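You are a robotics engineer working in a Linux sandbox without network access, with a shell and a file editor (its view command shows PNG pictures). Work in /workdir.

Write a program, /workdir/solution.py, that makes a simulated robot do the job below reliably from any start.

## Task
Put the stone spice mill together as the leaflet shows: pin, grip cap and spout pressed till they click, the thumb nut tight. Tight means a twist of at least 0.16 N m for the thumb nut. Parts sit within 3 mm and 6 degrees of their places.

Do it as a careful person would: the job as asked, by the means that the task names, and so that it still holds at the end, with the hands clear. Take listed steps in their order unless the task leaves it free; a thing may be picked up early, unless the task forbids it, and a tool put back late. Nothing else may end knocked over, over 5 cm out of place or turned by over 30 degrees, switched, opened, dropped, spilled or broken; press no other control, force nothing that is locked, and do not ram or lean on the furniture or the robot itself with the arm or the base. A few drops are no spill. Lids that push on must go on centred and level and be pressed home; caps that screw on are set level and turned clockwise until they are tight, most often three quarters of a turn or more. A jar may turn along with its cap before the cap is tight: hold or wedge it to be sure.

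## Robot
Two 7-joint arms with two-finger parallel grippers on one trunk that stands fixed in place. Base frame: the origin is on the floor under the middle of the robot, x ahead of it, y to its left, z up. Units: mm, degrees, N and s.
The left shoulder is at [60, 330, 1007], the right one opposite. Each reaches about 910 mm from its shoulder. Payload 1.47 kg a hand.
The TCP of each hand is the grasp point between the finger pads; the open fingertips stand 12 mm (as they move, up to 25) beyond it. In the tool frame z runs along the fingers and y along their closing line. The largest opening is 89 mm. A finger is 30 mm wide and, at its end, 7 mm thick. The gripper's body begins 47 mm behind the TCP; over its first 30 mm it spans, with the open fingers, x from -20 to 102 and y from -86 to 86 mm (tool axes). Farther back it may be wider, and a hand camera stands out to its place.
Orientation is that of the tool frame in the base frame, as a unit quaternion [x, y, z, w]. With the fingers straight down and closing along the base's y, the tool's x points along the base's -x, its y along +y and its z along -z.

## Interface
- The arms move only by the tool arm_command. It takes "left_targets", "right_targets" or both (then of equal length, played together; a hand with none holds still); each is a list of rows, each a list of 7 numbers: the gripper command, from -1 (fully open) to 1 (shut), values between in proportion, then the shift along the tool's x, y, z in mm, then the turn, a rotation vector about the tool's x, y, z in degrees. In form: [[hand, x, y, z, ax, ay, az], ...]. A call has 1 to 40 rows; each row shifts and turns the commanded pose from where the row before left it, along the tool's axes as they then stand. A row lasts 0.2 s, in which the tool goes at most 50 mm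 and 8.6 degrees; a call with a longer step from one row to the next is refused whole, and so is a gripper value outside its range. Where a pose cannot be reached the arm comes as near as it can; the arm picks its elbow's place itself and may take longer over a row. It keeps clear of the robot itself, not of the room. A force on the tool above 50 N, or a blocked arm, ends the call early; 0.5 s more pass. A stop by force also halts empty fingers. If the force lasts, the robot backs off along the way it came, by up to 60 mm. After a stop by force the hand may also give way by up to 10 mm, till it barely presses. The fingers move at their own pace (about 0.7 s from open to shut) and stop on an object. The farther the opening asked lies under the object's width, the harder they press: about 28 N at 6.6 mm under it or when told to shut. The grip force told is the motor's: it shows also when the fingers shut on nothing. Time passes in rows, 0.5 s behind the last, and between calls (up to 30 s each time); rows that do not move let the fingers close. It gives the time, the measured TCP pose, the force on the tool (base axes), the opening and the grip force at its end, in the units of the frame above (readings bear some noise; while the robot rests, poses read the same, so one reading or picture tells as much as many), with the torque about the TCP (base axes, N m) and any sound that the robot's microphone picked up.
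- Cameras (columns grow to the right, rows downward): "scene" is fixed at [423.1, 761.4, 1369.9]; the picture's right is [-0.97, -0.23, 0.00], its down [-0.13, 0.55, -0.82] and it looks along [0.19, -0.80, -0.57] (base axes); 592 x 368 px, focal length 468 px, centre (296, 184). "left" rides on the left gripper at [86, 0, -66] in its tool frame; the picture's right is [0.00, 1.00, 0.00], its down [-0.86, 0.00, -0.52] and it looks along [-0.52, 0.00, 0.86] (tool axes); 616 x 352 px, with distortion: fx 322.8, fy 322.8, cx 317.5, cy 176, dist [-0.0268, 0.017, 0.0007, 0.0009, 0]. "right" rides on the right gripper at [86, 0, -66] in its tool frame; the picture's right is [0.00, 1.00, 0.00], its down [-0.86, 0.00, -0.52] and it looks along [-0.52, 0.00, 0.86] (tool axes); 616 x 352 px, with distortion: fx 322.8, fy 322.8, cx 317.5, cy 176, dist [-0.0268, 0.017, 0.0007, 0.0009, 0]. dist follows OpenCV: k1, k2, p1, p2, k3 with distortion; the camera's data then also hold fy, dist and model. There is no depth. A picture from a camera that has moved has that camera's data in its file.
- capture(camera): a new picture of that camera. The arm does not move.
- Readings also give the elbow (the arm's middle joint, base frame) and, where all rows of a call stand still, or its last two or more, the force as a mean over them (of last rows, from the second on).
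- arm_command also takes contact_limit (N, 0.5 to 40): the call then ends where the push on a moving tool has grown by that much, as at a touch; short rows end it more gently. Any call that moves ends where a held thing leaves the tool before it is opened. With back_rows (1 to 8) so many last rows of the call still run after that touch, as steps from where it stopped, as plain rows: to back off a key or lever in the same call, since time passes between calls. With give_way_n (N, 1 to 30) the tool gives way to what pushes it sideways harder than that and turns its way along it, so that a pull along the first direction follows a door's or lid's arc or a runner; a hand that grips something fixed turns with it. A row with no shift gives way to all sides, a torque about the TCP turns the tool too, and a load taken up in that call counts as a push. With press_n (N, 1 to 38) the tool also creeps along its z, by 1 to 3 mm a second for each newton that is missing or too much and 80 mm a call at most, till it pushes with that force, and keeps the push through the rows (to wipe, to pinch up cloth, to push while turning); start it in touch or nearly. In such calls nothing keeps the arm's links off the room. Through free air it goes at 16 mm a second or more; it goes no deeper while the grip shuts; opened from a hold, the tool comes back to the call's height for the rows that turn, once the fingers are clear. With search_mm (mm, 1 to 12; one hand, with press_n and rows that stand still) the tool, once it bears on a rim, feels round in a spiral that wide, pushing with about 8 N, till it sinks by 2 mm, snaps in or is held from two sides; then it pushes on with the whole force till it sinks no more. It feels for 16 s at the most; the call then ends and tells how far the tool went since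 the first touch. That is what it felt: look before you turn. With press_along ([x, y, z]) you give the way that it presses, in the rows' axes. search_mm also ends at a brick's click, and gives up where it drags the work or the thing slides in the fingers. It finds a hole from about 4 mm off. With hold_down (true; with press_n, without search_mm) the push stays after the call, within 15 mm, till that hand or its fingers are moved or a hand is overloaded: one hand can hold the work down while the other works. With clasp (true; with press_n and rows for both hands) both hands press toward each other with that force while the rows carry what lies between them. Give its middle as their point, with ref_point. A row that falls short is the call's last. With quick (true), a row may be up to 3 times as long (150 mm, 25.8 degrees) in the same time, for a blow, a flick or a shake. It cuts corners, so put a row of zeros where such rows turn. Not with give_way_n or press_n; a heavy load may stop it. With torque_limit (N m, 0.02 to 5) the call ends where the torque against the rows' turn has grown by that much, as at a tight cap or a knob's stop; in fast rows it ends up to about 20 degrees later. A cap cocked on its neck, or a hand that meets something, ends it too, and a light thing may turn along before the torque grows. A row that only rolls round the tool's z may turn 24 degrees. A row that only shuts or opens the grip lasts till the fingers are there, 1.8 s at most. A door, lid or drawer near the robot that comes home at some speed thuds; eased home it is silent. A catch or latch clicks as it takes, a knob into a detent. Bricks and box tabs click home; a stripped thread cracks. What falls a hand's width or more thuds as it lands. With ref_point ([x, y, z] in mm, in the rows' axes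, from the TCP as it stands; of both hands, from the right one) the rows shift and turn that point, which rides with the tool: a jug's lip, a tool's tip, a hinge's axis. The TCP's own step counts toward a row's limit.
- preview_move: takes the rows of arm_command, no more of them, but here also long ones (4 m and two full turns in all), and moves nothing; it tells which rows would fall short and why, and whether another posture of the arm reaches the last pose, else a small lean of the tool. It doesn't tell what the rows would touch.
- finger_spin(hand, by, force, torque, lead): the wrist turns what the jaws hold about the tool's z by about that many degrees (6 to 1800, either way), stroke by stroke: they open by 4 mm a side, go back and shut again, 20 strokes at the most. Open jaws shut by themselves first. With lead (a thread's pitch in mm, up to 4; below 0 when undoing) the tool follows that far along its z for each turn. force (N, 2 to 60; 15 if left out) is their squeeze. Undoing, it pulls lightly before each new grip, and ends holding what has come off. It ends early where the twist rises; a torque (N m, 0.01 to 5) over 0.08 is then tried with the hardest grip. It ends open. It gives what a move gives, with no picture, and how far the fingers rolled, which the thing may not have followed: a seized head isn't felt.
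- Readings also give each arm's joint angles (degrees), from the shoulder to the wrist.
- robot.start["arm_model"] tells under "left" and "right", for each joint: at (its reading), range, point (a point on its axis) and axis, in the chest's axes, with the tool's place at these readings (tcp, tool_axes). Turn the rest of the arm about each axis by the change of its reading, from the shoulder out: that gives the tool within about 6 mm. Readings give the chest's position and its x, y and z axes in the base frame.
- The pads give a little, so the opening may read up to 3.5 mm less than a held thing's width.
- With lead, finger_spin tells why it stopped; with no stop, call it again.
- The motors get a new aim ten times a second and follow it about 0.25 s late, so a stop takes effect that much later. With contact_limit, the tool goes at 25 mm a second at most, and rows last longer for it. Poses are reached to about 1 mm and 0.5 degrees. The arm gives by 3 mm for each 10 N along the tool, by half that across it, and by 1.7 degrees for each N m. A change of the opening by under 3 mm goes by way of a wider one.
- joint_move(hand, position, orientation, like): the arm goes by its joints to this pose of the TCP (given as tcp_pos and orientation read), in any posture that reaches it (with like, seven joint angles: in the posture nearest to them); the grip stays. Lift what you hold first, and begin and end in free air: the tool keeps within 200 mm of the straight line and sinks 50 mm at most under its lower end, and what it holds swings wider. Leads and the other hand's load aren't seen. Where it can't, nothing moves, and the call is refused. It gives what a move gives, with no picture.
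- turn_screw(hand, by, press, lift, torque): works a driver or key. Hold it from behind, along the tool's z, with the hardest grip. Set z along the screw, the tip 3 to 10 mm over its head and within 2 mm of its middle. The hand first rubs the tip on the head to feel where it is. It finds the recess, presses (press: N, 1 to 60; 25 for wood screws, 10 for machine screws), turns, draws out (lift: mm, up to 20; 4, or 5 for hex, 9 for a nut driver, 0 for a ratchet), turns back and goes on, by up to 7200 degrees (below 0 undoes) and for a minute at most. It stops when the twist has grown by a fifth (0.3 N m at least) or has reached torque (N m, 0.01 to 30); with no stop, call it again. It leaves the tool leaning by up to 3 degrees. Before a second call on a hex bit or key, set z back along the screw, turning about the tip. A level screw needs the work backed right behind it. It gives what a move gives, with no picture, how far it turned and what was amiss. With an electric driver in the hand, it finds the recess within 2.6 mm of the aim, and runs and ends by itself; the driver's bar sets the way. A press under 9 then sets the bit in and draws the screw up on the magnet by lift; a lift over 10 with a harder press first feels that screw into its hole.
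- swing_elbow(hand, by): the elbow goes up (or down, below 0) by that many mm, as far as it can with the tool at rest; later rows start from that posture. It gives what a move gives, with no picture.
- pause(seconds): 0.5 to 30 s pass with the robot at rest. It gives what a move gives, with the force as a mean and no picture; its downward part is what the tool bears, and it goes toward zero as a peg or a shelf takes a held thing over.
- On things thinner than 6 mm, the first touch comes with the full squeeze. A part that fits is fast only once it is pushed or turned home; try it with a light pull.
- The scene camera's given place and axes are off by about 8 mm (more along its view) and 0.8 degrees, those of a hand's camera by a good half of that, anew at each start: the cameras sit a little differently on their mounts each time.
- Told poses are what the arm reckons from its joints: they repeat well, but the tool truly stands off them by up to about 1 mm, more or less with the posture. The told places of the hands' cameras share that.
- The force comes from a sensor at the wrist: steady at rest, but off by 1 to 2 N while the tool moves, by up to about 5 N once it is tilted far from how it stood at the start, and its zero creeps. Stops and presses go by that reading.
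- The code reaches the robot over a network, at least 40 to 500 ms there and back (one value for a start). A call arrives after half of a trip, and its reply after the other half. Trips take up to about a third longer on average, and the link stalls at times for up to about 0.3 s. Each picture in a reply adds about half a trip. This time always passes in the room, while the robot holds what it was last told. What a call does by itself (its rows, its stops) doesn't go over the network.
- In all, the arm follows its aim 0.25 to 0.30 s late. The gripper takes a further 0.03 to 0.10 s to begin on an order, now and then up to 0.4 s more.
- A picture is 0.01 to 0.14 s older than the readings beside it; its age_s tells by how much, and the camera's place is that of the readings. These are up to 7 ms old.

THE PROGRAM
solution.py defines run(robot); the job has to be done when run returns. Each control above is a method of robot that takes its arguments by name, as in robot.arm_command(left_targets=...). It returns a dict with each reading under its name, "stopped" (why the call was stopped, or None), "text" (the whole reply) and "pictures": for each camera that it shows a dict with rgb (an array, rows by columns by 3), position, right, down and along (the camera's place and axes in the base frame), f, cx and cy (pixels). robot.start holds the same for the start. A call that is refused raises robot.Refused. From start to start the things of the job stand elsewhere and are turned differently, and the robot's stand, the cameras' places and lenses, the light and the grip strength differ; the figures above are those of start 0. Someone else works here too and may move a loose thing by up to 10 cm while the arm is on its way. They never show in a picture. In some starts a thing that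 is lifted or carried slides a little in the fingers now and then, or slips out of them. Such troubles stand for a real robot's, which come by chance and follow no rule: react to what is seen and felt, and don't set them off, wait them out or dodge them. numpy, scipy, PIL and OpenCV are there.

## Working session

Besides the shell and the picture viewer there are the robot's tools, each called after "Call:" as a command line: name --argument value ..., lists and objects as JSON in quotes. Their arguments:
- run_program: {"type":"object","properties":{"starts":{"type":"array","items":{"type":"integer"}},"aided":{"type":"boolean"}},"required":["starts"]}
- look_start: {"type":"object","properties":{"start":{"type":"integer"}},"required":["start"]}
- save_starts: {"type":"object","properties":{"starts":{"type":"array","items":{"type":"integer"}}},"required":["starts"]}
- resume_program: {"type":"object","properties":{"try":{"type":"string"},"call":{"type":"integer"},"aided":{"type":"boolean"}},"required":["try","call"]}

Start 0 reads:
time_s: 0.0
left_tcp_pos: [399.8, 233.7, 1094.2]
left_orientation: [0.0, 1.0, 0.0, 0.0]
left_wrist_force: [0.0, 0.0, 0.0]
left_torque: [0.0, 0.0, 0.0]
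left_gripper_width: 88.9
left_grip_force: 0.0
left_joint angles: [35.8, -25.2, -15.3, 119.4, -6.5, 85.0, -157.6]
left_elbow: [3.9, 387.0, 1294.0]
right_tcp_pos: [430.1, -170.9, 1010.9]
right_orientation: [0.001, 1.0, 0.0, 0.0]
right_wrist_force: [0.0, 0.0, 0.0]
right_torque: [0.0, 0.0, 0.0]
right_gripper_width: 88.9
right_grip_force: 0.1
right_joint angles: [82.5, -24.2, -50.9, 123.8, -19.4, 73.0, -139.9]
right_elbow: [88.1, -425.1, 1288.0]
chest position: [0.1, 0.1, 1007.0]
chest axes: [[1.0, -0.0004, 0.0], [0.0004, 1.0, 0.0], [0.0, 0.0, 1.0]]
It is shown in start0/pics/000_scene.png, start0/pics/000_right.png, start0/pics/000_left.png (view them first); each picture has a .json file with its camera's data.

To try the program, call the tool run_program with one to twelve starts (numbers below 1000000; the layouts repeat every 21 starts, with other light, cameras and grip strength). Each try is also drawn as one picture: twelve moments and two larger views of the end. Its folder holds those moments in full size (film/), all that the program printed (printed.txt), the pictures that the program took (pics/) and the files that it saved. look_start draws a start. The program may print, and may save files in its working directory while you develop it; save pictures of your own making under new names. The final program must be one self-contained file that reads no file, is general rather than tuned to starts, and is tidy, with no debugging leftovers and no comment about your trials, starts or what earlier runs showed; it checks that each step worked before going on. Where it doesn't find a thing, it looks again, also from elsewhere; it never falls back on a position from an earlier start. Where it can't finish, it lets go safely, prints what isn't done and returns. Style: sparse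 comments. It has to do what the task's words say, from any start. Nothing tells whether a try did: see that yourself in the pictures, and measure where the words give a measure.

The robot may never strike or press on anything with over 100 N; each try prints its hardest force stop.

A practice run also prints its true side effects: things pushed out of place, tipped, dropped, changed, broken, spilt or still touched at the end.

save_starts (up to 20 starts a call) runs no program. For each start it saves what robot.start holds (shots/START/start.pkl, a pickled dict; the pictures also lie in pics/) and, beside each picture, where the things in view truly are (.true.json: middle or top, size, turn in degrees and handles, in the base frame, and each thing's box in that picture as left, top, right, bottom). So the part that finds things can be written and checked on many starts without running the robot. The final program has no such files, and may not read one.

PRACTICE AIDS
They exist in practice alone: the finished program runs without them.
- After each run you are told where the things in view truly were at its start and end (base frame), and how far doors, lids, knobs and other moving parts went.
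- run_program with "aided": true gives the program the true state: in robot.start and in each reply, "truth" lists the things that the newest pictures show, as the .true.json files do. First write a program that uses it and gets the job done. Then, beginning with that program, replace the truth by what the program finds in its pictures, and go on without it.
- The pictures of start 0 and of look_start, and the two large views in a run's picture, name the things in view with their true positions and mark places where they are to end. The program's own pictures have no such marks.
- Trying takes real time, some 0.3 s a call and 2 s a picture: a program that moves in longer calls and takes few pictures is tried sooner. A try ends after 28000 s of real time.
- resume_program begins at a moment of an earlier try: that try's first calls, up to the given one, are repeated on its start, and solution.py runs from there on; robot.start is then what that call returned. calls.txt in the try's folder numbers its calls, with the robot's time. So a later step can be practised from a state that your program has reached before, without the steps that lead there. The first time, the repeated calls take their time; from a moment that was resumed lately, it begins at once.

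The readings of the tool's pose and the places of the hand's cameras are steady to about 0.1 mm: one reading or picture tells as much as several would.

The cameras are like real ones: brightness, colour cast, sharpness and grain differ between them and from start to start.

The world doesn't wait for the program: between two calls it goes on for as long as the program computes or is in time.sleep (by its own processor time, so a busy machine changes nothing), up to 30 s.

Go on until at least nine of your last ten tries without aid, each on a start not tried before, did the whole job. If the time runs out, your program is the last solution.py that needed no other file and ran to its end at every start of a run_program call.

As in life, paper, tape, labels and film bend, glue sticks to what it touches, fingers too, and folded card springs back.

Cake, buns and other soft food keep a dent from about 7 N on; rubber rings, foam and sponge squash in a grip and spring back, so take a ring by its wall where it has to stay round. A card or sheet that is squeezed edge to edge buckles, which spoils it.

```bash
cd /workdir; ls -laR . | head -50; for f in start0/pics/*.json; do echo $f; cat $f; echo; done; nproc; free -g; python3 -V
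```

```text
.:
total 16
drwxr-xr-x  4 agent agent 4096 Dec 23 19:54 .
drwxr-xr-x 22 root  root  4096 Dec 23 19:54 ..
drwxr-xr-x  2 agent agent 4096 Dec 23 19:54 pics
drwxr-xr-x  3 agent agent 4096 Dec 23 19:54 start0

./pics:
total 8
drwxr-xr-x 2 agent agent 4096 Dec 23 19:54 .
drwxr-xr-x 4 agent agent 4096 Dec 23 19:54 ..

./start0:
total 12
drwxr-xr-x 3 agent agent 4096 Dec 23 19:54 .
drwxr-xr-x 4 agent agent 4096 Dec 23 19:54 ..
drwxr-xr-x 2 agent agent 4096 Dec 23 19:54 pics

./start0/pics:
total 876
drwxr-xr-x 2 agent agent   4096 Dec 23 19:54 .
drwxr-xr-x 3 agent agent   4096 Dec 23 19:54 ..
-rw-r--r-- 1 agent agent    270 Jan  1  1970 000_left.json
-rw-r--r-- 1 agent agent 275521 Jan  1  1970 000_left.png
-rw-r--r-- 1 agent agent    272 Jan  1  1970 000_right.json
-rw-r--r-- 1 agent agent 280744 Jan  1  1970 000_right.png
-rw-r--r-- 1 agent agent    197 Jan  1  1970 000_scene.json
-rw-r--r-- 1 agent agent 312380 Jan  1  1970 000_scene.png
start0/pics/000_left.json
{"position": [312.1, 232.7, 1159.5], "right": [0.0021, 1.0, 0.0016], "down": [0.8557, -0.0026, 0.5174], "along": [0.5174, 0.0003, -0.8557], "f": 322.8, "cx": 317.5, "cy": 176.0, "fy": 322.8, "dist": [-0.0268, 0.017, 0.0007, 0.0009, 0], "model": "radial", "age_s": 0.039}
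start0/pics/000_right.json
{"position": [343.8, -170.4, 1078.0], "right": [0.0041, 1.0, 0.0021], "down": [0.8563, -0.0046, 0.5165], "along": [0.5165, -0.0003, -0.8563], "f": 322.8, "cx": 317.5, "cy": 176.0, "fy": 322.8, "dist": [-0.0268, 0.017, 0.0007, 0.0009, 0], "model": "radial", "age_s": 0.033}
start0/pics/000_scene.json
{"position": [423.1, 761.4, 1369.9], "right": [-0.9724, -0.2333, 0.0], "down": [-0.1331, 0.5546, -0.8214], "along": [0.1916, -0.7987, -0.5704], "f": 468.3, "cx": 296.0, "cy": 184.0, "age_s": 0.113}
2
               total        used        free      shared  buff/cache   available
Mem:               3           0           3           0           0           3
Swap:              0           0           0
Python 3.13.15
```

View /workdir/start0/pics/000_scene.png

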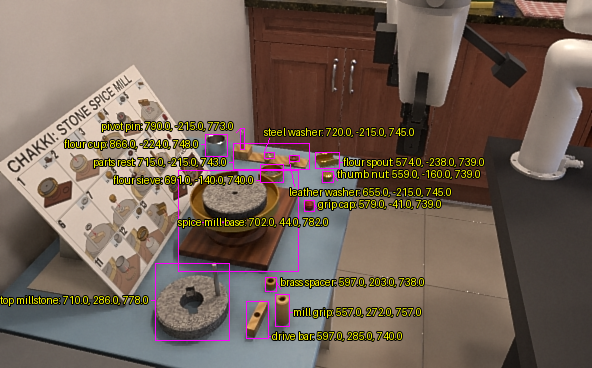

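View /workdir/start0/pics/000_right.png

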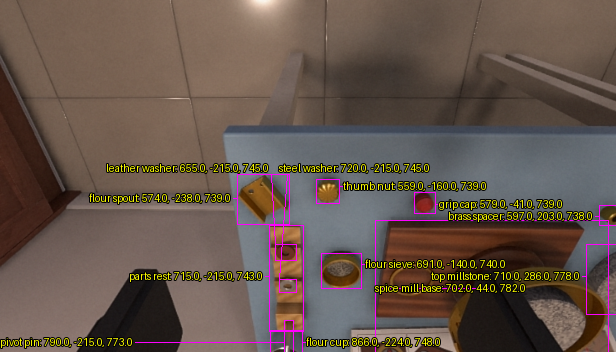

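View /workdir/start0/pics/000_left.png

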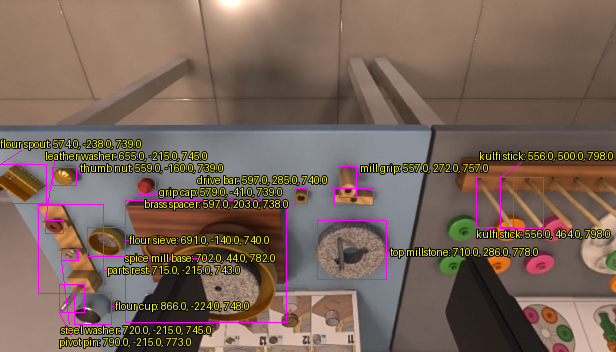

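Call:
save_starts --starts '[0,1,2,3,4,5,6,7,8,9,10]'

```text
shots/0: start.pkl, pics/000_scene.true.json, pics/000_right.true.json, pics/000_left.true.json
shots/1: start.pkl, pics/000_scene.true.json, pics/000_right.true.json, pics/000_left.true.json
shots/2: start.pkl, pics/000_scene.true.json, pics/000_right.true.json, pics/000_left.true.json
shots/3: start.pkl, pics/000_scene.true.json, pics/000_right.true.json, pics/000_left.true.json
shots/4: start.pkl, pics/000_scene.true.json, pics/000_right.true.json, pics/000_left.true.json
shots/5: start.pkl, pics/000_scene.true.json, pics/000_right.true.json, pics/000_left.true.json
shots/6: start.pkl, pics/000_scene.true.json, pics/000_right.true.json, pics/000_left.true.json
shots/7: start.pkl, pics/000_scene.true.json, pics/000_right.true.json, pics/000_left.true.json
shots/8: start.pkl, pics/000_scene.true.json, pics/000_right.true.json, pics/000_left.true.json
shots/9: start.pkl, pics/000_scene.true.json, pics/000_right.true.json, pics/000_left.true.json
shots/10: start.pkl, pics/000_scene.true.json, pics/000_right.true.json, pics/000_left.true.json
```

Call:
look_start --start 1

```text
time_s: 0.0
left_tcp_pos: [388.7, 44.6, 1089.5]
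left_orientation: [0.0, 1.0, 0.0, 0.0]
left_wrist_force: [0.0, 0.0, 0.0]
left_torque: [0.0, 0.0, 0.0]
left_gripper_width: 88.8
left_grip_force: 0.0
left_joint angles: [33.5, -8.4, 6.7, 105.9, 1.0, 82.5, -139.9]
left_elbow: [63.9, 320.2, 1303.9]
right_tcp_pos: [405.8, -222.6, 1042.2]
right_orientation: [0.001, 1.0, 0.0, 0.0]
right_wrist_force: [0.0, 0.0, 0.0]
right_torque: [0.0, 0.0, 0.0]
right_gripper_width: 88.8
right_grip_force: 0.1
right_joint angles: [77.9, -36.5, -46.0, 125.5, -25.6, 82.6, -138.3]
right_elbow: [66.0, -480.0, 1264.0]
chest position: [0.0, 0.1, 1007.1]
chest axes: [[1.0, -0.0004, 0.0], [0.0004, 1.0, 0.0], [0.0, 0.0, 1.0]]
pictures: runs/002_start1/pics/000_scene.png, runs/002_start1/pics/000_right.png, runs/002_start1/pics/000_left.png
```

Call:
save_starts --starts '[11,12,13,14,15,16,17,18,19,20]'

```text
shots/11: start.pkl, pics/000_scene.true.json, pics/000_right.true.json, pics/000_left.true.json
shots/12: start.pkl, pics/000_scene.true.json, pics/000_right.true.json, pics/000_left.true.json
shots/13: start.pkl, pics/000_scene.true.json, pics/000_right.true.json, pics/000_left.true.json
shots/14: start.pkl, pics/000_scene.true.json, pics/000_right.true.json, pics/000_left.true.json
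shots/15: start.pkl, pics/000_scene.true.json, pics/000_right.true.json, pics/000_left.true.json
shots/16: start.pkl, pics/000_scene.true.json, pics/000_right.true.json, pics/000_left.true.json
shots/17: start.pkl, pics/000_scene.true.json, pics/000_right.true.json, pics/000_left.true.json
shots/18: start.pkl, pics/000_scene.true.json, pics/000_right.true.json, pics/000_left.true.json
shots/19: start.pkl, pics/000_scene.true.json, pics/000_right.true.json, pics/000_left.true.json
shots/20: start.pkl, pics/000_scene.true.json, pics/000_right.true.json, pics/000_left.true.json
```

```bash
cd /workdir; ls -R shots/0 runs; cat shots/0/pics/000_scene.true.json; python3 -c "
import pickle
d=pickle.load(open('shots/0/start.pkl','rb'))
for k,v in d.items():
    if k=='pictures':
        for c,p in v.items():
            print(c,{a:(b if a!='rgb' else b.shape) for a,b in p.items()})
    else: print(k,repr(v))
"; pip list 2>/dev/null
```

```text
runs:
002_start1

runs/002_start1:
pics

runs/002_start1/pics:
000_left.json
000_left.png
000_right.json
000_right.png
000_scene.json
000_scene.png

shots/0:
pics
start.pkl

shots/0/pics:
000_left.json
000_left.png
000_left.true.json
000_right.json
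000_right.png
000_right.true.json
000_scene.json
000_scene.png
000_scene.true.json
{"time_s": 0.0, "things": [{"name": "spice mill base", "centre": [702.0, 44.0, 782.0], "size": [250.0, 180.0, 104.0], "yaw": -90.0, "tilt": 0, "foot_top_z": [730.0, 834.0], "box": [178, 170, 298, 271]}, {"name": "top millstone", "centre": [710.0, 286.0, 778.0], "size": [120.0, 120.0, 97.0], "yaw": -61.0, "tilt": 0, "foot_top_z": [730.0, 827.0], "box": [155, 263, 229, 340]}, {"name": "brass spacer", "centre": [597.0, 203.0, 738.0], "size": [20.0, 20.0, 16.0], "yaw": -29.0, "tilt": 0, "foot_top_z": [730.0, 746.0], "box": [265, 277, 276, 291]}, {"name": "drive bar", "centre": [597.0, 285.0, 740.0], "size": [60.0, 15.0, 20.0], "yaw": -95.0, "tilt": 0, "foot_top_z": [730.0, 750.0], "box": [246, 301, 268, 338]}, {"name": "steel washer", "centre": [720.0, -215.0, 745.0], "size": [26.0, 26.0, 4.0], "yaw": -90.0, "tilt": 0, "foot_top_z": [743.0, 747.0], "box": [264, 152, 274, 158]}, {"name": "leather washer", "centre": [655.0, -215.0, 745.0], "size": [26.0, 26.0, 5.0], "yaw": -90.0, "tilt": 0, "foot_top_z": [743.0, 748.0], "box": [289, 155, 299, 161]}, {"name": "mill grip", "centre": [557.0, 272.0, 757.0], "size": [22.0, 22.0, 55.0], "yaw": -90.0, "tilt": 0, "foot_top_z": [730.0, 785.0], "box": [275, 294, 289, 326]}, {"name": "flour cup", "centre": [866.0, -224.0, 748.0], "size": [52.0, 52.0, 36.0], "yaw": 73.0, "tilt": 0, "foot_top_z": [730.0, 766.0], "box": [205, 134, 227, 156]}, {"name": "flour sieve", "centre": [691.0, -140.0, 740.0], "size": [56.0, 56.0, 21.0], "yaw": -67.0, "tilt": 0, "foot_top_z": [730.0, 751.0], "box": [260, 164, 283, 182]}, {"name": "pivot pin", "centre": [790.0, -215.0, 773.0], "size": [10.0, 10.0, 76.0], "yaw": 180.0, "tilt": 0, "foot_top_z": [735.0, 810.0], "box": [240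, 128, 244, 149]}, {"name": "thumb nut", "centre": [559.0, -160.0, 739.0], "size": [28.0, 28.0, 19.0], "yaw": -78.0, "tilt": 0, "foot_top_z": [730.0, 749.0], "box": [322, 171, 333, 182]}, {"name": "grip cap", "centre": [579.0, -41.0, 739.0], "size": [22.0, 22.0, 19.0], "yaw": -124.0, "tilt": 0, "foot_top_z": [730.0, 749.0], "box": [304, 200, 314, 211]}, {"name": "flour spout", "centre": [574.0, -238.0, 739.0], "size": [49.0, 38.0, 18.0], "yaw": 33.0, "tilt": 0, "foot_top_z": [730.0, 748.0], "box": [315, 152, 339, 168]}, {"name": "kulfi stick", "centre": [556.0, 464.0, 798.0], "size": [6.0, 6.0, 125.0], "yaw": -90.0, "tilt": 2, "foot_top_z": [735.0, 860.0]}, {"name": "parts rest", "centre": [715.0, -215.0, 743.0], "size": [190.0, 40.0, 26.0], "yaw": 180.0, "tilt": 0, "foot_top_z": [730.0, 756.0], "box": [233, 143, 309, 169]}, {"name": "kulfi stick", "centre": [556.0, 500.0, 798.0], "size": [6.0, 6.0, 125.0], "yaw": -90.0, "tilt": 2, "foot_top_z": [735.0, 860.0]}]}stopped None
text 'time_s: 0.0\nleft_tcp_pos: [399.8, 233.7, 1094.2]\nleft_orientation: [0.0, 1.0, 0.0, 0.0]\nleft_wrist_force: [0.0, 0.0, 0.0]\nleft_torque: [0.0, 0.0, 0.0]\nleft_gripper_width: 88.9\nleft_grip_force: 0.0\nleft_joint angles: [35.8, -25.2, -15.3, 119.4, -6.5, 85.0, -157.6]\nleft_elbow: [3.9, 387.0, 1294.0]\nright_tcp_pos: [430.1, -170.9, 1010.9]\nright_orientation: [0.001, 1.0, 0.0, 0.0]\nright_wrist_force: [0.0, 0.0, 0.0]\nright_torque: [0.0, 0.0, 0.0]\nright_gripper_width: 88.9\nright_grip_force: 0.1\nright_joint angles: [82.5, -24.2, -50.9, 123.8, -19.4, 73.0, -139.9]\nright_elbow: [88.1, -425.1, 1288.0]\nchest position: [0.1, 0.1, 1007.0]\nchest axes: [[1.0, -0.0004, 0.0], [0.0004, 1.0, 0.0], [0.0, 0.0, 1.0]]'
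time_s 0.0
left_tcp_pos [399.8, 233.7, 1094.2]
left_orientation [0.0, 1.0, 0.0, 0.0]
left_wrist_force [0.0, 0.0, 0.0]
left_torque [0.0, 0.0, 0.0]
left_gripper_width 88.9
left_grip_force 0.0
left_joint angles [35.8, -25.2, -15.3, 119.4, -6.5, 85.0, -157.6]
left_elbow [3.9, 387.0, 1294.0]
right_tcp_pos [430.1, -170.9, 1010.9]
right_orientation [0.001, 1.0, 0.0, 0.0]
right_wrist_force [0.0, 0.0, 0.0]
right_torque [0.0, 0.0, 0.0]
right_gripper_width 88.9
right_grip_force 0.1
right_joint angles [82.5, -24.2, -50.9, 123.8, -19.4, 73.0, -139.9]
right_elbow [88.1, -425.1, 1288.0]
chest position [0.1, 0.1, 1007.0]
chest axes [[1.0, -0.0004, 0.0], [0.0004, 1.0, 0.0], [0.0, 0.0, 1.0]]
scene {'position': array([ 423.1,  761.4, 1369.9]), 'right': array([-0.9724, -0.2333,  0.    ]), 'down': array([-0.1331,  0.5546, -0.8214]), 'along': array([ 0.1916, -0.7987, -0.5704]), 'f': 468.3, 'cx': 296.0, 'cy': 184.0, 'age_s': 0.113, 'rgb': (368, 592, 3)}
right {'position': array([ 343.8, -170.4, 1078. ]), 'right': array([0.0041, 1.    , 0.0021]), 'down': array([ 0.8563, -0.0046,  0.5165]), 'along': array([ 5.165e-01, -3.000e-04, -8.563e-01]), 'f': 322.8, 'cx': 317.5, 'cy': 176.0, 'fy': 322.8, 'dist': array([-0.0268,  0.017 ,  0.0007,  0.0009,  0.    ]), 'model': 'radial', 'age_s': 0.033, 'rgb': (352, 616, 3)}
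left {'position': array([ 312.1,  232.7, 1159.5]), 'right': array([0.0021, 1.    , 0.0016]), 'down': array([ 0.8557, -0.0026,  0.5174]), 'along': array([ 5.174e-01,  3.000e-04, -8.557e-01]), 'f': 322.8, 'cx': 317.5, 'cy': 176.0, 'fy': 322.8, 'dist': array([-0.0268,  0.017 ,  0.0007,  0.0009,  0.    ]), 'model': 'radial', 'age_s': 0.039, 'rgb': (352, 616, 3)}
arm_model {'left': {'at': [35.76, -25.21, -15.33, 119.44, -6.5, 84.96, -157.59], 'range': [[-175.0, 175.0], [-116.0, 118.0], [-175.0, 175.0], [-3.0, 181.0], [-175.0, 175.0], [-95.0, 178.0], [-175.0, 175.0]], 'point': [[60.0, 330.0, 0.0], [60.0, 330.0, 0.0], [-41.3, 402.9, 265.1], [4.0, 387.4, 286.7], [329.0, 263.0, 333.6], [329.0, 263.0, 333.6], [399.4, 234.0, 236.7]], 'axis': [[0.0, 0.0, -1.0], [0.5844, 0.8114, 0.0], [0.3456, -0.2489, -0.9048], [0.3695, 0.9224, -0.1126], [-0.9211, 0.3796, 0.087], [0.3811, 0.9246, 0.0002], [-0.0009, 0.0001, 1.0]], 'slides': [False, False, False, False, False, False, False], 'tcp': [399.5, 234.0, 86.9], 'tool_axes': [[-1.0, -0.0002, -0.0009], [-0.0002, 1.0, -0.0001], [0.0009, -0.0001, -1.0]]}, 'right': {'at': [82.48, -24.22, -50.89, 123.76, -19.4, 73.04, -139.87], 'range': [[-175.0, 175.0], [-116.0, 118.0], [-175.0, 175.0], [-3.0, 181.0], [-175.0, 175.0], [-95.0, 178.0], [-175.0, 175.0]], 'point': [[60.0, -330.0, 0.0], [60.0, -330.0, 0.0], [44.3, -449.2, 267.2], [88.6, -424.5, 280.8], [372.2, -219.7, 250.8], [372.2, -219.7, 250.8], [430.4, -170.7, 153.8]], 'axis': [[0.0, 0.0, 1.0], [-0.9914, 0.1309, 0.0], [-0.0537, -0.4067, 0.912], [-0.5328, 0.7841, 0.3183], [0.732, 0.6157, -0.2916], [-0.6436, 0.7654, 0.0006], [-0.0004, 0.0005, -1.0]], 'slides': [False, False, False, False, False, False, False], 'tcp': [430.3, -170.6, 4.0], 'tool_axes': [[-1.0, 0.0013, 0.0004], [0.0013, 1.0, 0.0005],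 [-0.0004, 0.0005, -1.0]]}}
```

View /workdir/runs/002_start1/pics/000_scene.png

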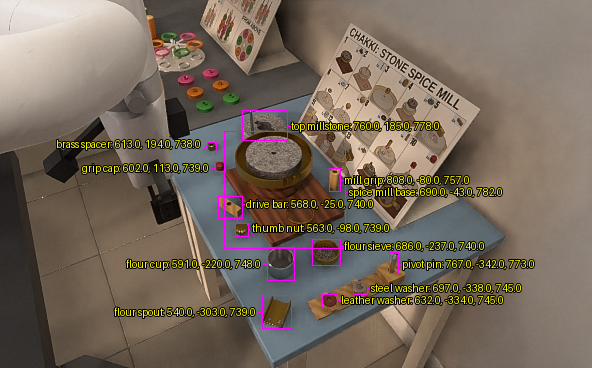

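```bash
cd /workdir; cat > tab.py <<'E'
import json,pickle,numpy as np,cv2
names=None
for s in range(21):
    T={}
    for c in ['scene','left','right']:
        for t in json.load(open(f'shots/{s}/pics/000_{c}.true.json'))['things']:
            T[t['name']]=t
    d=pickle.load(open(f'shots/{s}/start.pkl','rb'))
    print('==',s,'cam',d['pictures']['scene']['position'],d['left_tcp_pos'],d['right_tcp_pos'])
    print('; '.join(f"{n.split()[-1] if 'washer' not in n else n.split()[0]} {t['centre'][0]:.0f},{t['centre'][1]:.0f},{t['foot_top_z'][0]:.0f} y{t['yaw']:.0f}" for n,t in sorted(T.items())))
    if s<3: print({n:t['size'] for n,t in T.items()})
ims=[pickle.load(open(f'shots/{s}/start.pkl','rb'))['pictures']['scene']['rgb'] for s in range(21)]
for k in range(2):
    sub=ims[k*12:(k+1)*12]
    while len(sub)%3: sub.append(sub[0]*0)
    m=np.vstack([np.hstack(sub[i:i+3]) for i in range(0,len(sub),3)])
    cv2.imwrite(f'/tmp/m{k}.png',m[...,::-1])
E
python3 tab.py
```

```text
== 0 cam [ 423.1  761.4 1369.9] [399.8, 233.7, 1094.2] [430.1, -170.9, 1010.9]
spacer 597,203,730 y-29; bar 597,285,730 y-95; cup 866,-224,730 y73; sieve 691,-140,730 y-67; spout 574,-238,730 y33; cap 579,-41,730 y-124; stick 556,500,735 y-90; leather 655,-215,743 y-90; grip 557,272,730 y-90; rest 715,-215,730 y180; pin 790,-215,735 y180; base 702,44,730 y-90; steel 720,-215,743 y-90; nut 559,-160,730 y-78; millstone 710,286,730 y-61
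{'spice mill base': [250.0, 180.0, 104.0], 'top millstone': [120.0, 120.0, 97.0], 'brass spacer': [20.0, 20.0, 16.0], 'drive bar': [60.0, 15.0, 20.0], 'steel washer': [26.0, 26.0, 4.0], 'leather washer': [26.0, 26.0, 5.0], 'mill grip': [22.0, 22.0, 55.0], 'flour cup': [52.0, 52.0, 36.0], 'flour sieve': [56.0, 56.0, 21.0], 'pivot pin': [10.0, 10.0, 76.0], 'thumb nut': [28.0, 28.0, 19.0], 'grip cap': [22.0, 22.0, 19.0], 'flour spout': [49.0, 38.0, 18.0], 'kulfi stick': [6.0, 6.0, 125.0], 'parts rest': [190.0, 40.0, 26.0]}
== 1 cam [ 359.6 -669.4 1464. ] [388.7, 44.6, 1089.5] [405.8, -222.6, 1042.2]
spacer 613,194,730 y64; bar 568,-25,730 y112; cup 591,-220,730 y-126; sieve 686,-237,730 y29; spout 540,-303,730 y42; cap 602,113,730 y-176; leather 632,-334,743 y-94; grip 808,-80,730 y95; pin 767,-342,735 y176; base 690,-43,730 y-90; steel 697,-338,743 y-94; nut 563,-98,730 y150; millstone 760,185,730 y-70
{'spice mill base': [250.0, 180.0, 104.0], 'top millstone': [120.0, 120.0, 97.0], 'brass spacer': [20.0, 20.0, 16.0], 'drive bar': [60.0, 15.0, 20.0], 'steel washer': [26.0, 26.0, 4.0], 'leather washer': [26.0, 26.0, 5.0], 'mill grip': [22.0, 22.0, 55.0], 'flour cup': [52.0, 52.0, 36.0], 'flour sieve': [56.0, 56.0, 21.0], 'pivot pin': [10.0, 10.0, 76.0], 'thumb nut': [28.0, 28.0, 19.0], 'grip cap': [22.0, 22.0, 19.0], 'flour spout': [49.0, 38.0, 18.0]}
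== 2 cam [ 309. -498. 1466.] [411.3, 211.8, 1077.5] [385.8, -67.4, 1100.1]
spacer 600,222,730 y70; bar 603,296,730 y2; cup 569,-117,730 y43; sieve 684,-116,730 y-96; spout 546,-10,730 y-20; cap 546,157,730 y-33; stick 556,500,735 y-90; leather 656,-222,743 y-90; grip 625,359,730 y128; pin 791,-222,735 y180; base 696,65,730 y-92; steel 721,-222,743 y-90; nut 768,-113,730 y97; millstone 760,288,730 y-73
{'spice mill base': [250.0, 180.0, 104.0], 'top millstone': [120.0, 120.0, 97.0], 'brass spacer': [20.0, 20.0, 16.0], 'drive bar': [60.0, 15.0, 20.0], 'steel washer': [26.0, 26.0, 4.0], 'leather washer': [26.0, 26.0, 5.0], 'mill grip': [22.0, 22.0, 55.0], 'flour cup': [52.0, 52.0, 36.0], 'flour sieve': [56.0, 56.0, 21.0], 'pivot pin': [10.0, 10.0, 76.0], 'thumb nut': [28.0, 28.0, 19.0], 'grip cap': [22.0, 22.0, 19.0], 'flour spout': [49.0, 38.0, 18.0], 'kulfi stick': [6.0, 6.0, 125.0]}
== 3 cam [ 685.4  764.4 1432.2] [404.6, 224.7, 1035.8] [370.6, -125.8, 1104.4]
spacer 679,264,730 y-68; bar 779,267,730 y-143; cup 562,-57,730 y-103; sieve 496,80,730 y120; spout 681,-236,730 y-148; cap 801,360,730 y145; leather 471,-93,743 y-134; grip 563,118,730 y168; rest 514,-135,730 y136; pin 568,-187,735 y136; base 715,66,730 y-129; steel 518,-138,743 y-134; nut 583,177,730 y-146; millstone 891,225,730 y-128
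== 4 cam [ 385.2  678.  1468.9] [455.6, 212.1, 1047.4] [431.8, -166.5, 1023.9]
spacer 662,151,730 y62; bar 594,346,730 y180; cup 547,60,730 y19; sieve 566,-94,730 y-77; spout 593,-182,730 y-11; cap 622,219,730 y117; stick 556,486,735 y-90; leather 604,-270,743 y-96; grip 606,131,730 y53; pin 739,-285,735 y174; base 734,-6,730 y-91; steel 669,-277,743 y-96; nut 523,-210,730 y-9; millstone 737,297,730 y139
== 5 cam [ 307.7  719.  1377. ] [419.1, 196.4, 1057.2] [431.9, -166.5, 1003.1]
spacer 551,249,730 y-170; bar 553,137,730 y-45; cup 786,-128,730 y-123; sieve 680,-121,730 y53; spout 547,-75,730 y-12; cap 537,304,730 y-24; stick 556,500,735 y-90; leather 678,-219,743 y-89; grip 606,291,730 y33; rest 738,-217,730 y-179; pin 813,-215,735 y-179; base 714,62,730 y-89; steel 743,-217,743 y-89; nut 544,1,730 y-26; millstone 757,280,730 y-77
== 6 cam [ 411.7  715.6 1411.8] [478.3, 130.1, 1030.7] [431.3, -168.1, 1039.8]
spacer 774,176,730 y-178; bar 674,188,730 y-107; cup 748,-188,730 y110; sieve 633,-171,730 y167; spout 551,-204,730 y-89; cap 576,141,730 y-157; stick 556,486,735 y-90; leather 639,-281,743 y-86; grip 525,35,730 y-108; pin 774,-271,735 y-176; base 705,15,730 y-91; steel 704,-276,743 y-86; nut 559,-35,730 y-153; millstone 678,308,730 y99
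== 7 cam [ 751.7  758.  1512.5] [361.3, 151.3, 1098.8] [382.0, -89.2, 1099.0]
spacer 636,214,730 y87; bar 583,146,730 y-129; cup 685,-315,730 y-6; sieve 411,-17,730 y78; spout 569,-52,730 y-54; cap 825,368,730 y-5; leather 488,-85,743 y-135; grip 693,247,730 y105; rest 531,-127,730 y135; pin 584,-180,735 y135; base 697,66,730 y-132; steel 534,-130,743 y-135; nut 496,32,730 y74; millstone 910,209,730 y-118
== 8 cam [ 441.2  623.9 1456.2] [370.1, 127.9, 1104.9] [405.7, -222.8, 1080.1]
spacer 618,285,730 y-66; bar 595,149,730 y157; cup 671,-162,730 y-45; sieve 895,-270,730 y-56; spout 538,-185,730 y-41; cap 526,232,730 y-87; leather 655,-265,743 y-90; grip 631,235,730 y117; pin 790,-265,735 y180; base 675,4,730 y10; steel 720,-265,743 y-90; nut 731,-316,730 y166; millstone 760,235,730 y-70
== 9 cam [ 223.7 -655.7 1708. ] [426.0, 180.9, 1076.2] [457.8, -658.7, 1003.4]
spacer 567,210,730 y11; bar 607,311,730 y-72; cup 869,-211,730 y-72; sieve 728,-129,730 y-70; spout 552,-160,730 y100; cap 554,293,730 y10; stick 556,500,735 y-90; leather 655,-226,743 y-93; grip 534,163,730 y97; pin 790,-233,735 y177; base 685,59,730 y-90; steel 720,-230,743 y-93; nut 543,-30,730 y-108; millstone 721,295,730 y-67
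== 10 cam [ 362.8  633.3 1453.3] [355.7, 163.2, 1106.9] [439.9, -143.3, 1046.4]
spacer 817,36,730 y120; bar 558,292,730 y-114; cup 798,-236,730 y80; sieve 531,-75,730 y6; spout 712,-164,730 y-53; cap 552,167,730 y-90; stick 556,414,735 y-90; leather 563,-241,743 y-98; grip 599,194,730 y-164; rest 623,-250,730 y172; pin 697,-260,735 y172; base 690,7,730 y-90; steel 628,-250,743 y-98; nut 808,-171,730 y6; millstone 738,234,730 y-63
== 11 cam [ 262.7  852.8 1564.6] [385.6, 66.7, 1078.5] [367.4, -280.8, 1078.4]
spacer 594,197,730 y120; bar 572,107,730 y131; cup 543,-98,730 y-116; sieve 561,-386,730 y-101; spout 568,-295,730 y9; cap 525,196,730 y17; stick 556,350,735 y-90; leather 673,-339,743 y-101; grip 580,41,730 y-85; pin 806,-364,735 y169; base 702,-108,730 y-92; steel 737,-351,743 y-101; nut 704,-277,730 y-175; millstone 721,136,730 y-61
== 12 cam [ 389.3  -96.5 1746.4] [472.4, 269.2, 1018.2] [440.4, -141.6, 1067.0]
spacer 539,148,730 y146; bar 527,336,730 y101; cup 771,-138,730 y-17; sieve 670,-150,730 y-90; spout 587,-140,730 y144; cap 546,-25,730 y66; stick 556,536,735 y-90; leather 685,-228,743 y-85; grip 601,237,730 y-104; pin 820,-217,735 y-175; base 699,44,730 y-92; steel 750,-223,743 y-85; nut 543,99,730 y-158; millstone 709,260,730 y-87
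== 13 cam [ 445.7 -516.2 1480.2] [464.9, 294.9, 1034.7] [435.5, -157.6, 1072.6]
spacer 517,-75,730 y123; bar 667,260,730 y-84; cup 692,-115,730 y-64; sieve 578,-145,730 y-57; spout 597,248,730 y-151; cap 529,50,730 y63; stick 556,536,735 y-90; leather 687,-208,743 y-94; grip 768,248,730 y97; pin 822,-217,735 y176; base 702,69,730 y92; steel 752,-212,743 y-94; nut 567,0,730 y-178; millstone 801,361,730 y76
== 14 cam [ 436.7  629.  1558. ] [432.6, 166.0, 1005.3] [425.9, -180.9, 1082.5]
spacer 775,192,730 y-3; bar 540,-99,730 y-132; cup 757,-167,730 y33; sieve 660,-164,730 y100; spout 529,-170,730 y166; cap 645,184,730 y-166; stick 556,486,735 y-90; leather 610,-270,743 y-93; grip 580,215,730 y42; pin 745,-276,735 y177; base 702,21,730 y-84; steel 675,-273,743 y-93; nut 539,43,730 y151; millstone 764,306,730 y-178
== 15 cam [ 879.9  701.3 1506.8] [422.9, 247.6, 1108.6] [454.2, -87.2, 1051.8]
spacer 591,172,730 y-50; bar 668,271,730 y-146; cup 489,-30,730 y69; sieve 359,-31,730 y-143; spout 515,141,730 y159; cap 670,350,730 y-25; leather 427,-123,743 y-136; grip 628,214,730 y21; rest 469,-166,730 y134; pin 521,-219,735 y134; base 666,66,730 y-141; leaflet 788,-118,730 y-135; steel 472,-169,743 y-136; nut 406,12,730 y-55; millstone 848,237,730 y142
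== 16 cam [ 428.3 -430.9 1553.3] [385.7, 255.9, 1091.9] [378.2, -102.5, 1062.6]
spacer 633,259,730 y170; bar 527,301,730 y-102; cup 778,-81,730 y-89; sieve 653,-74,730 y-9; spout 548,-48,730 y1; cap 635,309,730 y-160; stick 556,550,735 y-90; leather 614,-149,743 y-91; grip 534,132,730 y126; pin 749,-152,735 y179; base 690,107,730 y-90; steel 679,-151,743 y-91; nut 548,83,730 y-93; millstone 743,342,730 y-69
== 17 cam [ 958.2  752.4 1441.7] [418.3, 196.9, 1089.6] [430.7, -170.3, 1046.2]
spacer 803,352,730 y179; bar 725,311,730 y-29; cup 622,-107,730 y130; sieve 549,-25,730 y-94; spout 509,66,730 y-154; cap 669,243,730 y104; leather 522,-144,743 y-136; grip 578,115,730 y148; rest 563,-187,730 y134; pin 615,-241,735 y134; base 720,70,730 y-131; steel 566,-191,743 y-136; nut 372,-24,730 y-117; millstone 909,220,730 y-114
== 18 cam [ 425.2  724.1 1331.6] [440.6, 246.1, 1092.7] [359.1, -156.3, 1101.2]
spacer 621,235,730 y24; bar 594,186,730 y17; cup 524,-24,730 y-74; sieve 664,-174,730 y-81; spout 582,-213,730 y35; cap 548,261,730 y-7; stick 556,486,735 y-90; leather 726,-284,743 y-80; grip 640,329,730 y8; pin 859,-261,735 y-170; base 664,3,730 y-91; steel 790,-273,743 y-80; nut 554,-302,730 y83; millstone 759,244,730 y-75
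== 19 cam [ 415.   459.8 1662.7] [431.4, 167.6, 1038.3] [445.4, -673.6, 978.4]
spacer 566,192,730 y-61; bar 594,298,730 y69; cup 785,-199,730 y-75; sieve 539,18,730 y175; spout 546,-186,730 y-53; cap 511,312,730 y-164; stick 556,486,735 y-90; leather 633,-270,743 y-97; grip 632,238,730 y74; pin 767,-287,735 y173; base 691,-7,730 y-92; steel 698,-278,743 y-97; nut 887,-272,730 y-72; millstone 756,236,730 y-77
== 20 cam [ 416.2  648.3 1444.5] [432.3, 165.0, 1016.3] [447.9, -670.3, 1048.1]
spacer 655,315,730 y51; bar 580,234,730 y69; cup 724,-184,730 y-101; sieve 569,-126,730 y-93; spout 563,24,730 y120; cap 514,202,730 y-140; stick 556,486,735 y-90; leather 630,-256,743 y-93; grip 538,93,730 y-17; pin 765,-263,735 y177; base 711,-5,730 y-89; steel 695,-259,743 y-93; nut 833,-302,730 y152; millstone 722,206,730 y-80
```

View /tmp/m0.png

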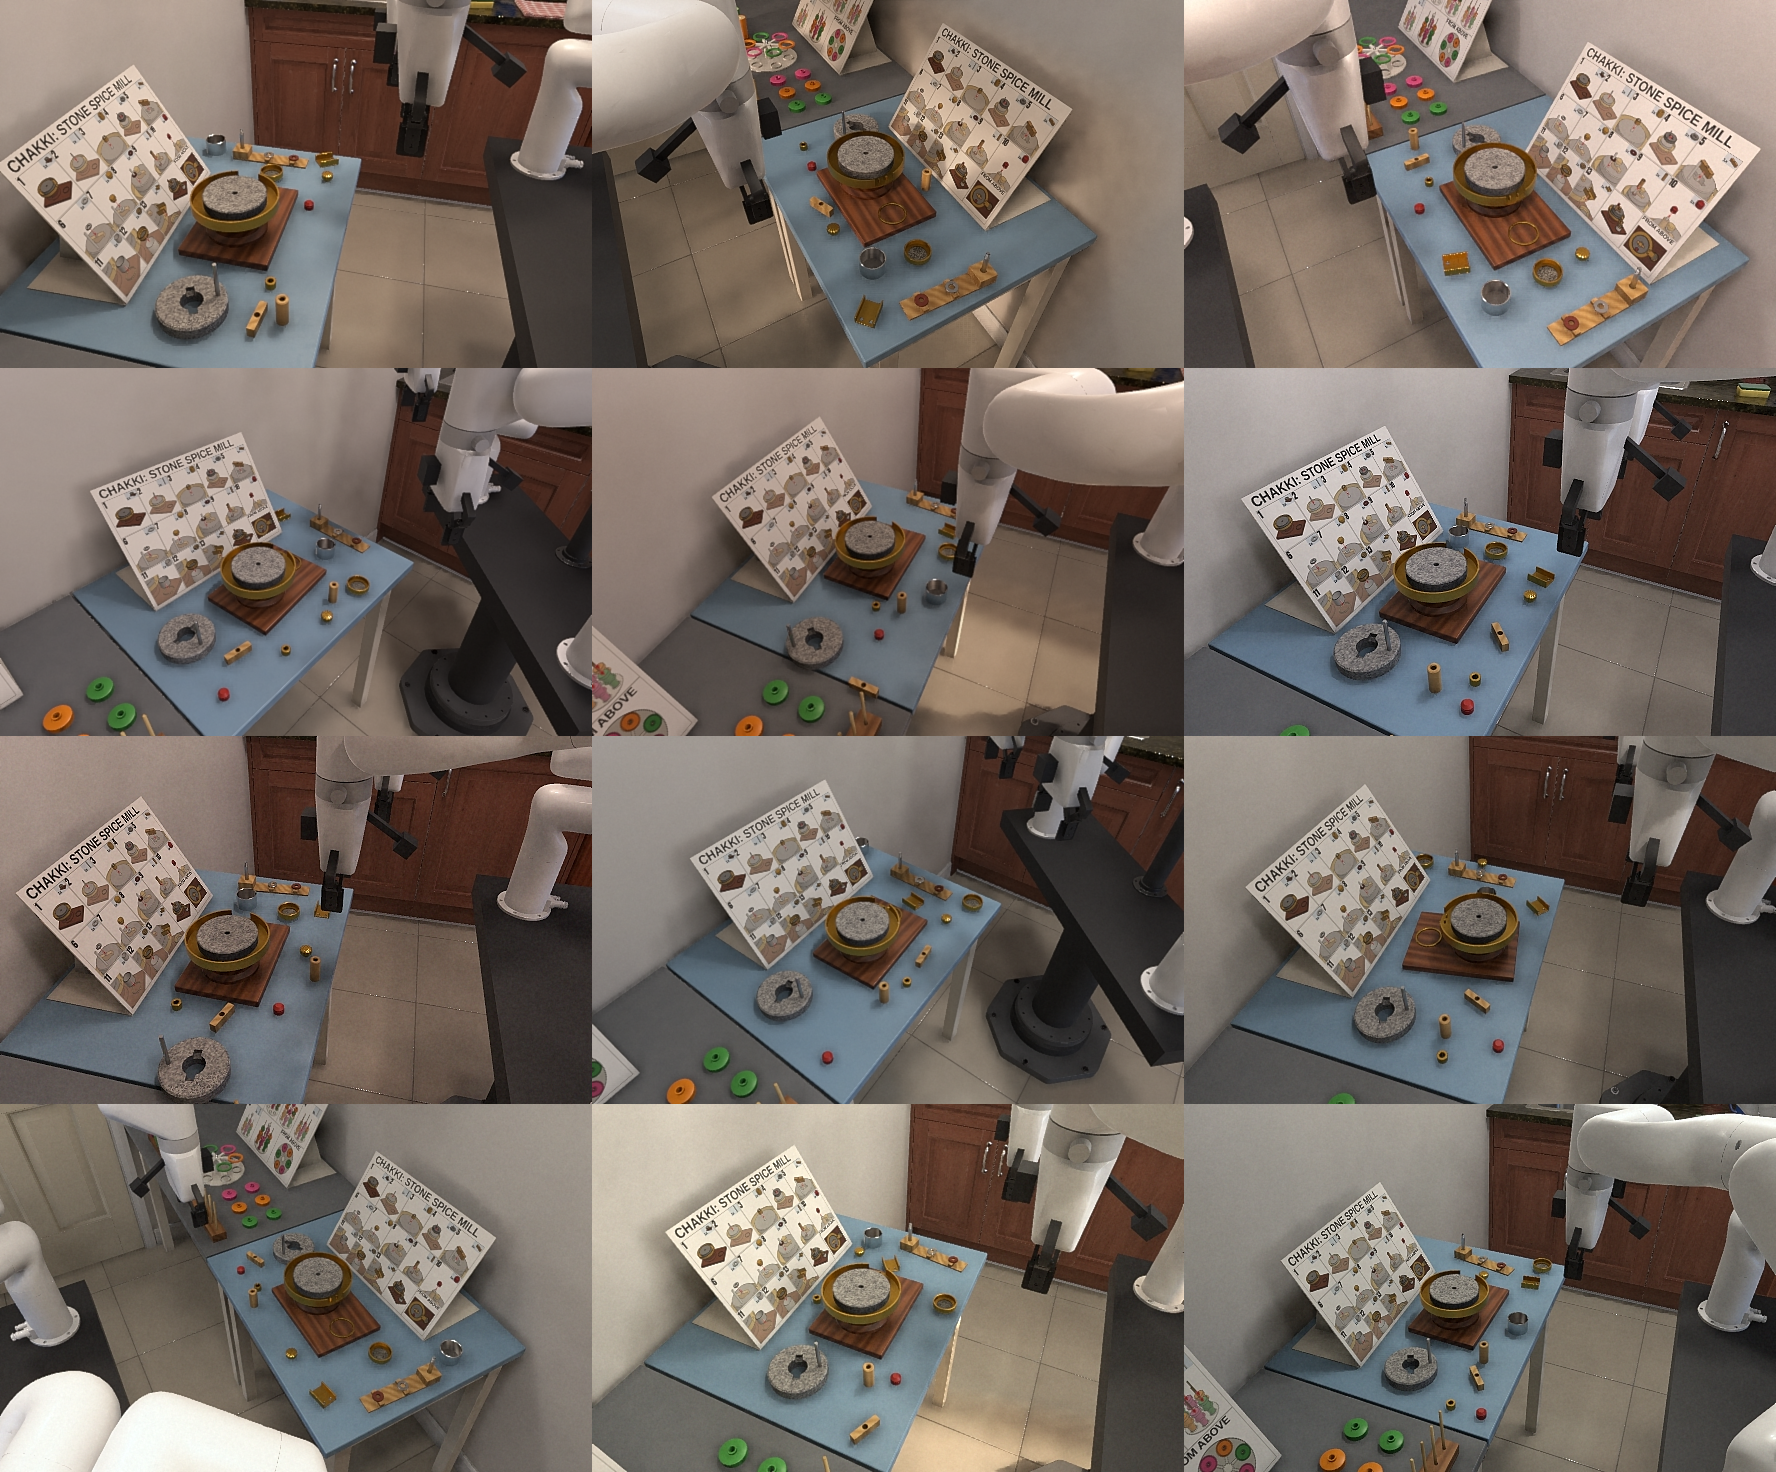

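```bash
mkdir -p /workdir/dev; cd /workdir/dev; cat > base0.py <<'E'
import numpy as np, cv2, pickle, json
from scipy.spatial.transform import Rotation as Rot

def unit(v):
    v=np.asarray(v,float); return v/np.linalg.norm(v)

def down(yaw=0.0):
    return Rot.from_euler('z',yaw,degrees=True).as_matrix()@np.diag([-1.,1,-1])

class Arm:
    def __init__(s,robot,name):
        s.r=robot; s.n=name; s.g=-1.0; s.read(robot.start)
    def read(s,o):
        s.o=o
        s.p=np.array(o[s.n+'_tcp_pos'],float); s.R=Rot.from_quat(o[s.n+'_orientation']).as_matrix()
        s.f=np.array(o[s.n+'_wrist_force']); s.w=o[s.n+'_gripper_width']
        return o
    def rows(s,way,step=40,turn=8):
        p,R=s.p,s.R; out=[]
        for q,Q in way:
            q=np.asarray(q,float)
            rv=Rot.from_matrix(R.T@Q).as_rotvec()
            n=int(max(1,np.ceil(np.linalg.norm(q-p)/step),np.ceil(np.degrees(np.linalg.norm(rv))/turn)))
            for i in range(n):
                Ri=R@Rot.from_rotvec(rv*i/n).as_matrix()
                out.append([s.g,*(Ri.T@(q-p)/n),*np.degrees(rv/n)])
            p,R=q,Q
        return [[float(x) for x in r] for r in out]
    def send(s,rows,**k):
        for i in range(0,len(rows),40):
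            o=s.read(s.r.arm_command(**{s.n+'_targets':rows[i:i+40]},**k))
            if o['stopped']: print('STOP',o['stopped']); break
        return o
    def go(s,p,R=None,step=40,**k):
        return s.send(s.rows([(p,s.R if R is None else R)],step),**k)
CAMP=np.array([86,0,-66.]); 
CAMR=np.array([[0,1,0],[-0.8563,0,-0.5165],[-0.5165,0,0.8563]]).T
def look_pose(target,along,dist,yaw=0):
    a=unit(along); right=Rot.from_euler('z',yaw,degrees=True).apply([0,1,0]); right=unit(right-a*(a@right))
    C=np.stack([right,np.cross(a,right),a],1)
    R=C@CAMR.T
    R=Rot.from_matrix(R).as_matrix()
    return np.asarray(target)-a*dist-R@CAMP,R
N=[0]
def snap(robot,cam,tag):
    o=robot.capture(camera=cam)
    pickle.dump(o,open(f'{N[0]:03d}_{tag}.pkl','wb')); N[0]+=1
    return o
E
python3 - <<'E'
import pickle,numpy as np,cv2
d=pickle.load(open('/workdir/shots/0/start.pkl','rb'))['pictures']['scene']
def ray(u,v): return d['along']+d['right']*(u-d['cx'])/d['f']+d['down']*(v-d['cy'])/d['f']
r=ray(134,302); p=d['position']+r*(730-d['position'][2])/r[2]; print(p)
for uv in [(0,162),(134,65),(214,178)]:
    r=ray(*uv)
    for y in (p[1],p[1]-380,p[1]-350): print(uv,d['position']+r*(y-d['position'][1])/r[1])
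import json
for c in ['scene','left','right']:
  for t in json.load(open(f'/workdir/shots/15/pics/000_{c}.true.json'))['things']:
    if 'leaf' in t['name']: print(t)
E
```

```text
[830.10733877 285.41031882 730.        ]
(0, 162) [994.09874963 285.41031882 996.15105492]
(0, 162) [1449.94796956  -94.58968118  697.77358006]
(0, 162) [1413.95987325  -64.58968118  721.32969649]
(134, 65) [ 734.43622853  285.41031882 1169.47142112]
(134, 65) [ 982.98734533  -94.58968118 1009.46194405]
(134, 65) [ 963.36488874  -64.58968118 1022.09427118]
(214, 178) [ 649.33233045  285.41031882 1021.51957393]
(214, 178) [829.94188769 -94.58968118 743.39471716]
(214, 178) [815.68323843 -64.58968118 765.35194269]
{'name': 'spice mill leaflet', 'centre': [788.0, -118.0, 863.0], 'size': [420.0, 193.0, 265.0], 'yaw': -135.0, 'tilt': 0, 'foot_top_z': [730.0, 995.0], 'box': [74, 59, 251, 274]}
{'name': 'spice mill leaflet', 'centre': [788.0, -118.0, 863.0], 'size': [420.0, 193.0, 265.0], 'yaw': -135.0, 'tilt': 0, 'foot_top_z': [730.0, 995.0], 'box': [-4, 157, 237, 361]}
{'name': 'spice mill leaflet', 'centre': [788.0, -118.0, 863.0], 'size': [420.0, 193.0, 265.0], 'yaw': -135.0, 'tilt': 0, 'foot_top_z': [730.0, 995.0], 'box': [160, 158, 419, 361]}
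```

```bash
cd /workdir/dev; cat base0.py > ../solution.py; cat >> ../solution.py <<'E'
def run(robot):
    L=Arm(robot,'left'); R=Arm(robot,'right')
    R.go([400,-300,1050])
    for (x,z,al,d) in [(950,925,[.8,0,-.6],165),(905,852,[.72,0,-.7],165),(858,775,[.55,0,-.83],165)]:
        for y in (205,75,-50):
            p,Q=look_pose([x,y,z],al,d)
            if L.p[0]<600: L.go(p+[-60,0,60],Q)
            L.go(p,Q); print(p,L.p)
            snap(robot,'left','leaf')
    L.go(L.p+[-60,0,100])
    for t,al,d in [([702,44,820],[0,0,-1],200),([710,286,760],[0,0,-1],200),([580,260,740],[0.3,0,-1],170)]:
        p,Q=look_pose(t,al,d)
        L.go([L.p[0],L.p[1],1000]); L.go([p[0],p[1],1000],Q); L.go(p,Q); print(p,L.p); snap(robot,'left','part')
    L.go([500,300,1050],down())
    for t,al,d in [([702,-40,790],[0,0.5,-1],180),([715,-215,750],[0,0,-1],180),([574,-200,740],[0.3,0,-1],150),([691,-140,740],[0.3,0,-1],150),([579,-41,740],[0.3,0,-1],150)]:
        p,Q=look_pose(t,al,d)
        R.go([R.p[0],R.p[1],1000]); R.go([p[0],p[1],1000],Q); R.go(p,Q); print(p,R.p); snap(robot,'right','part')
    print(R.o['text']); print(R.o.keys())
E
```

```text
(no output)
```

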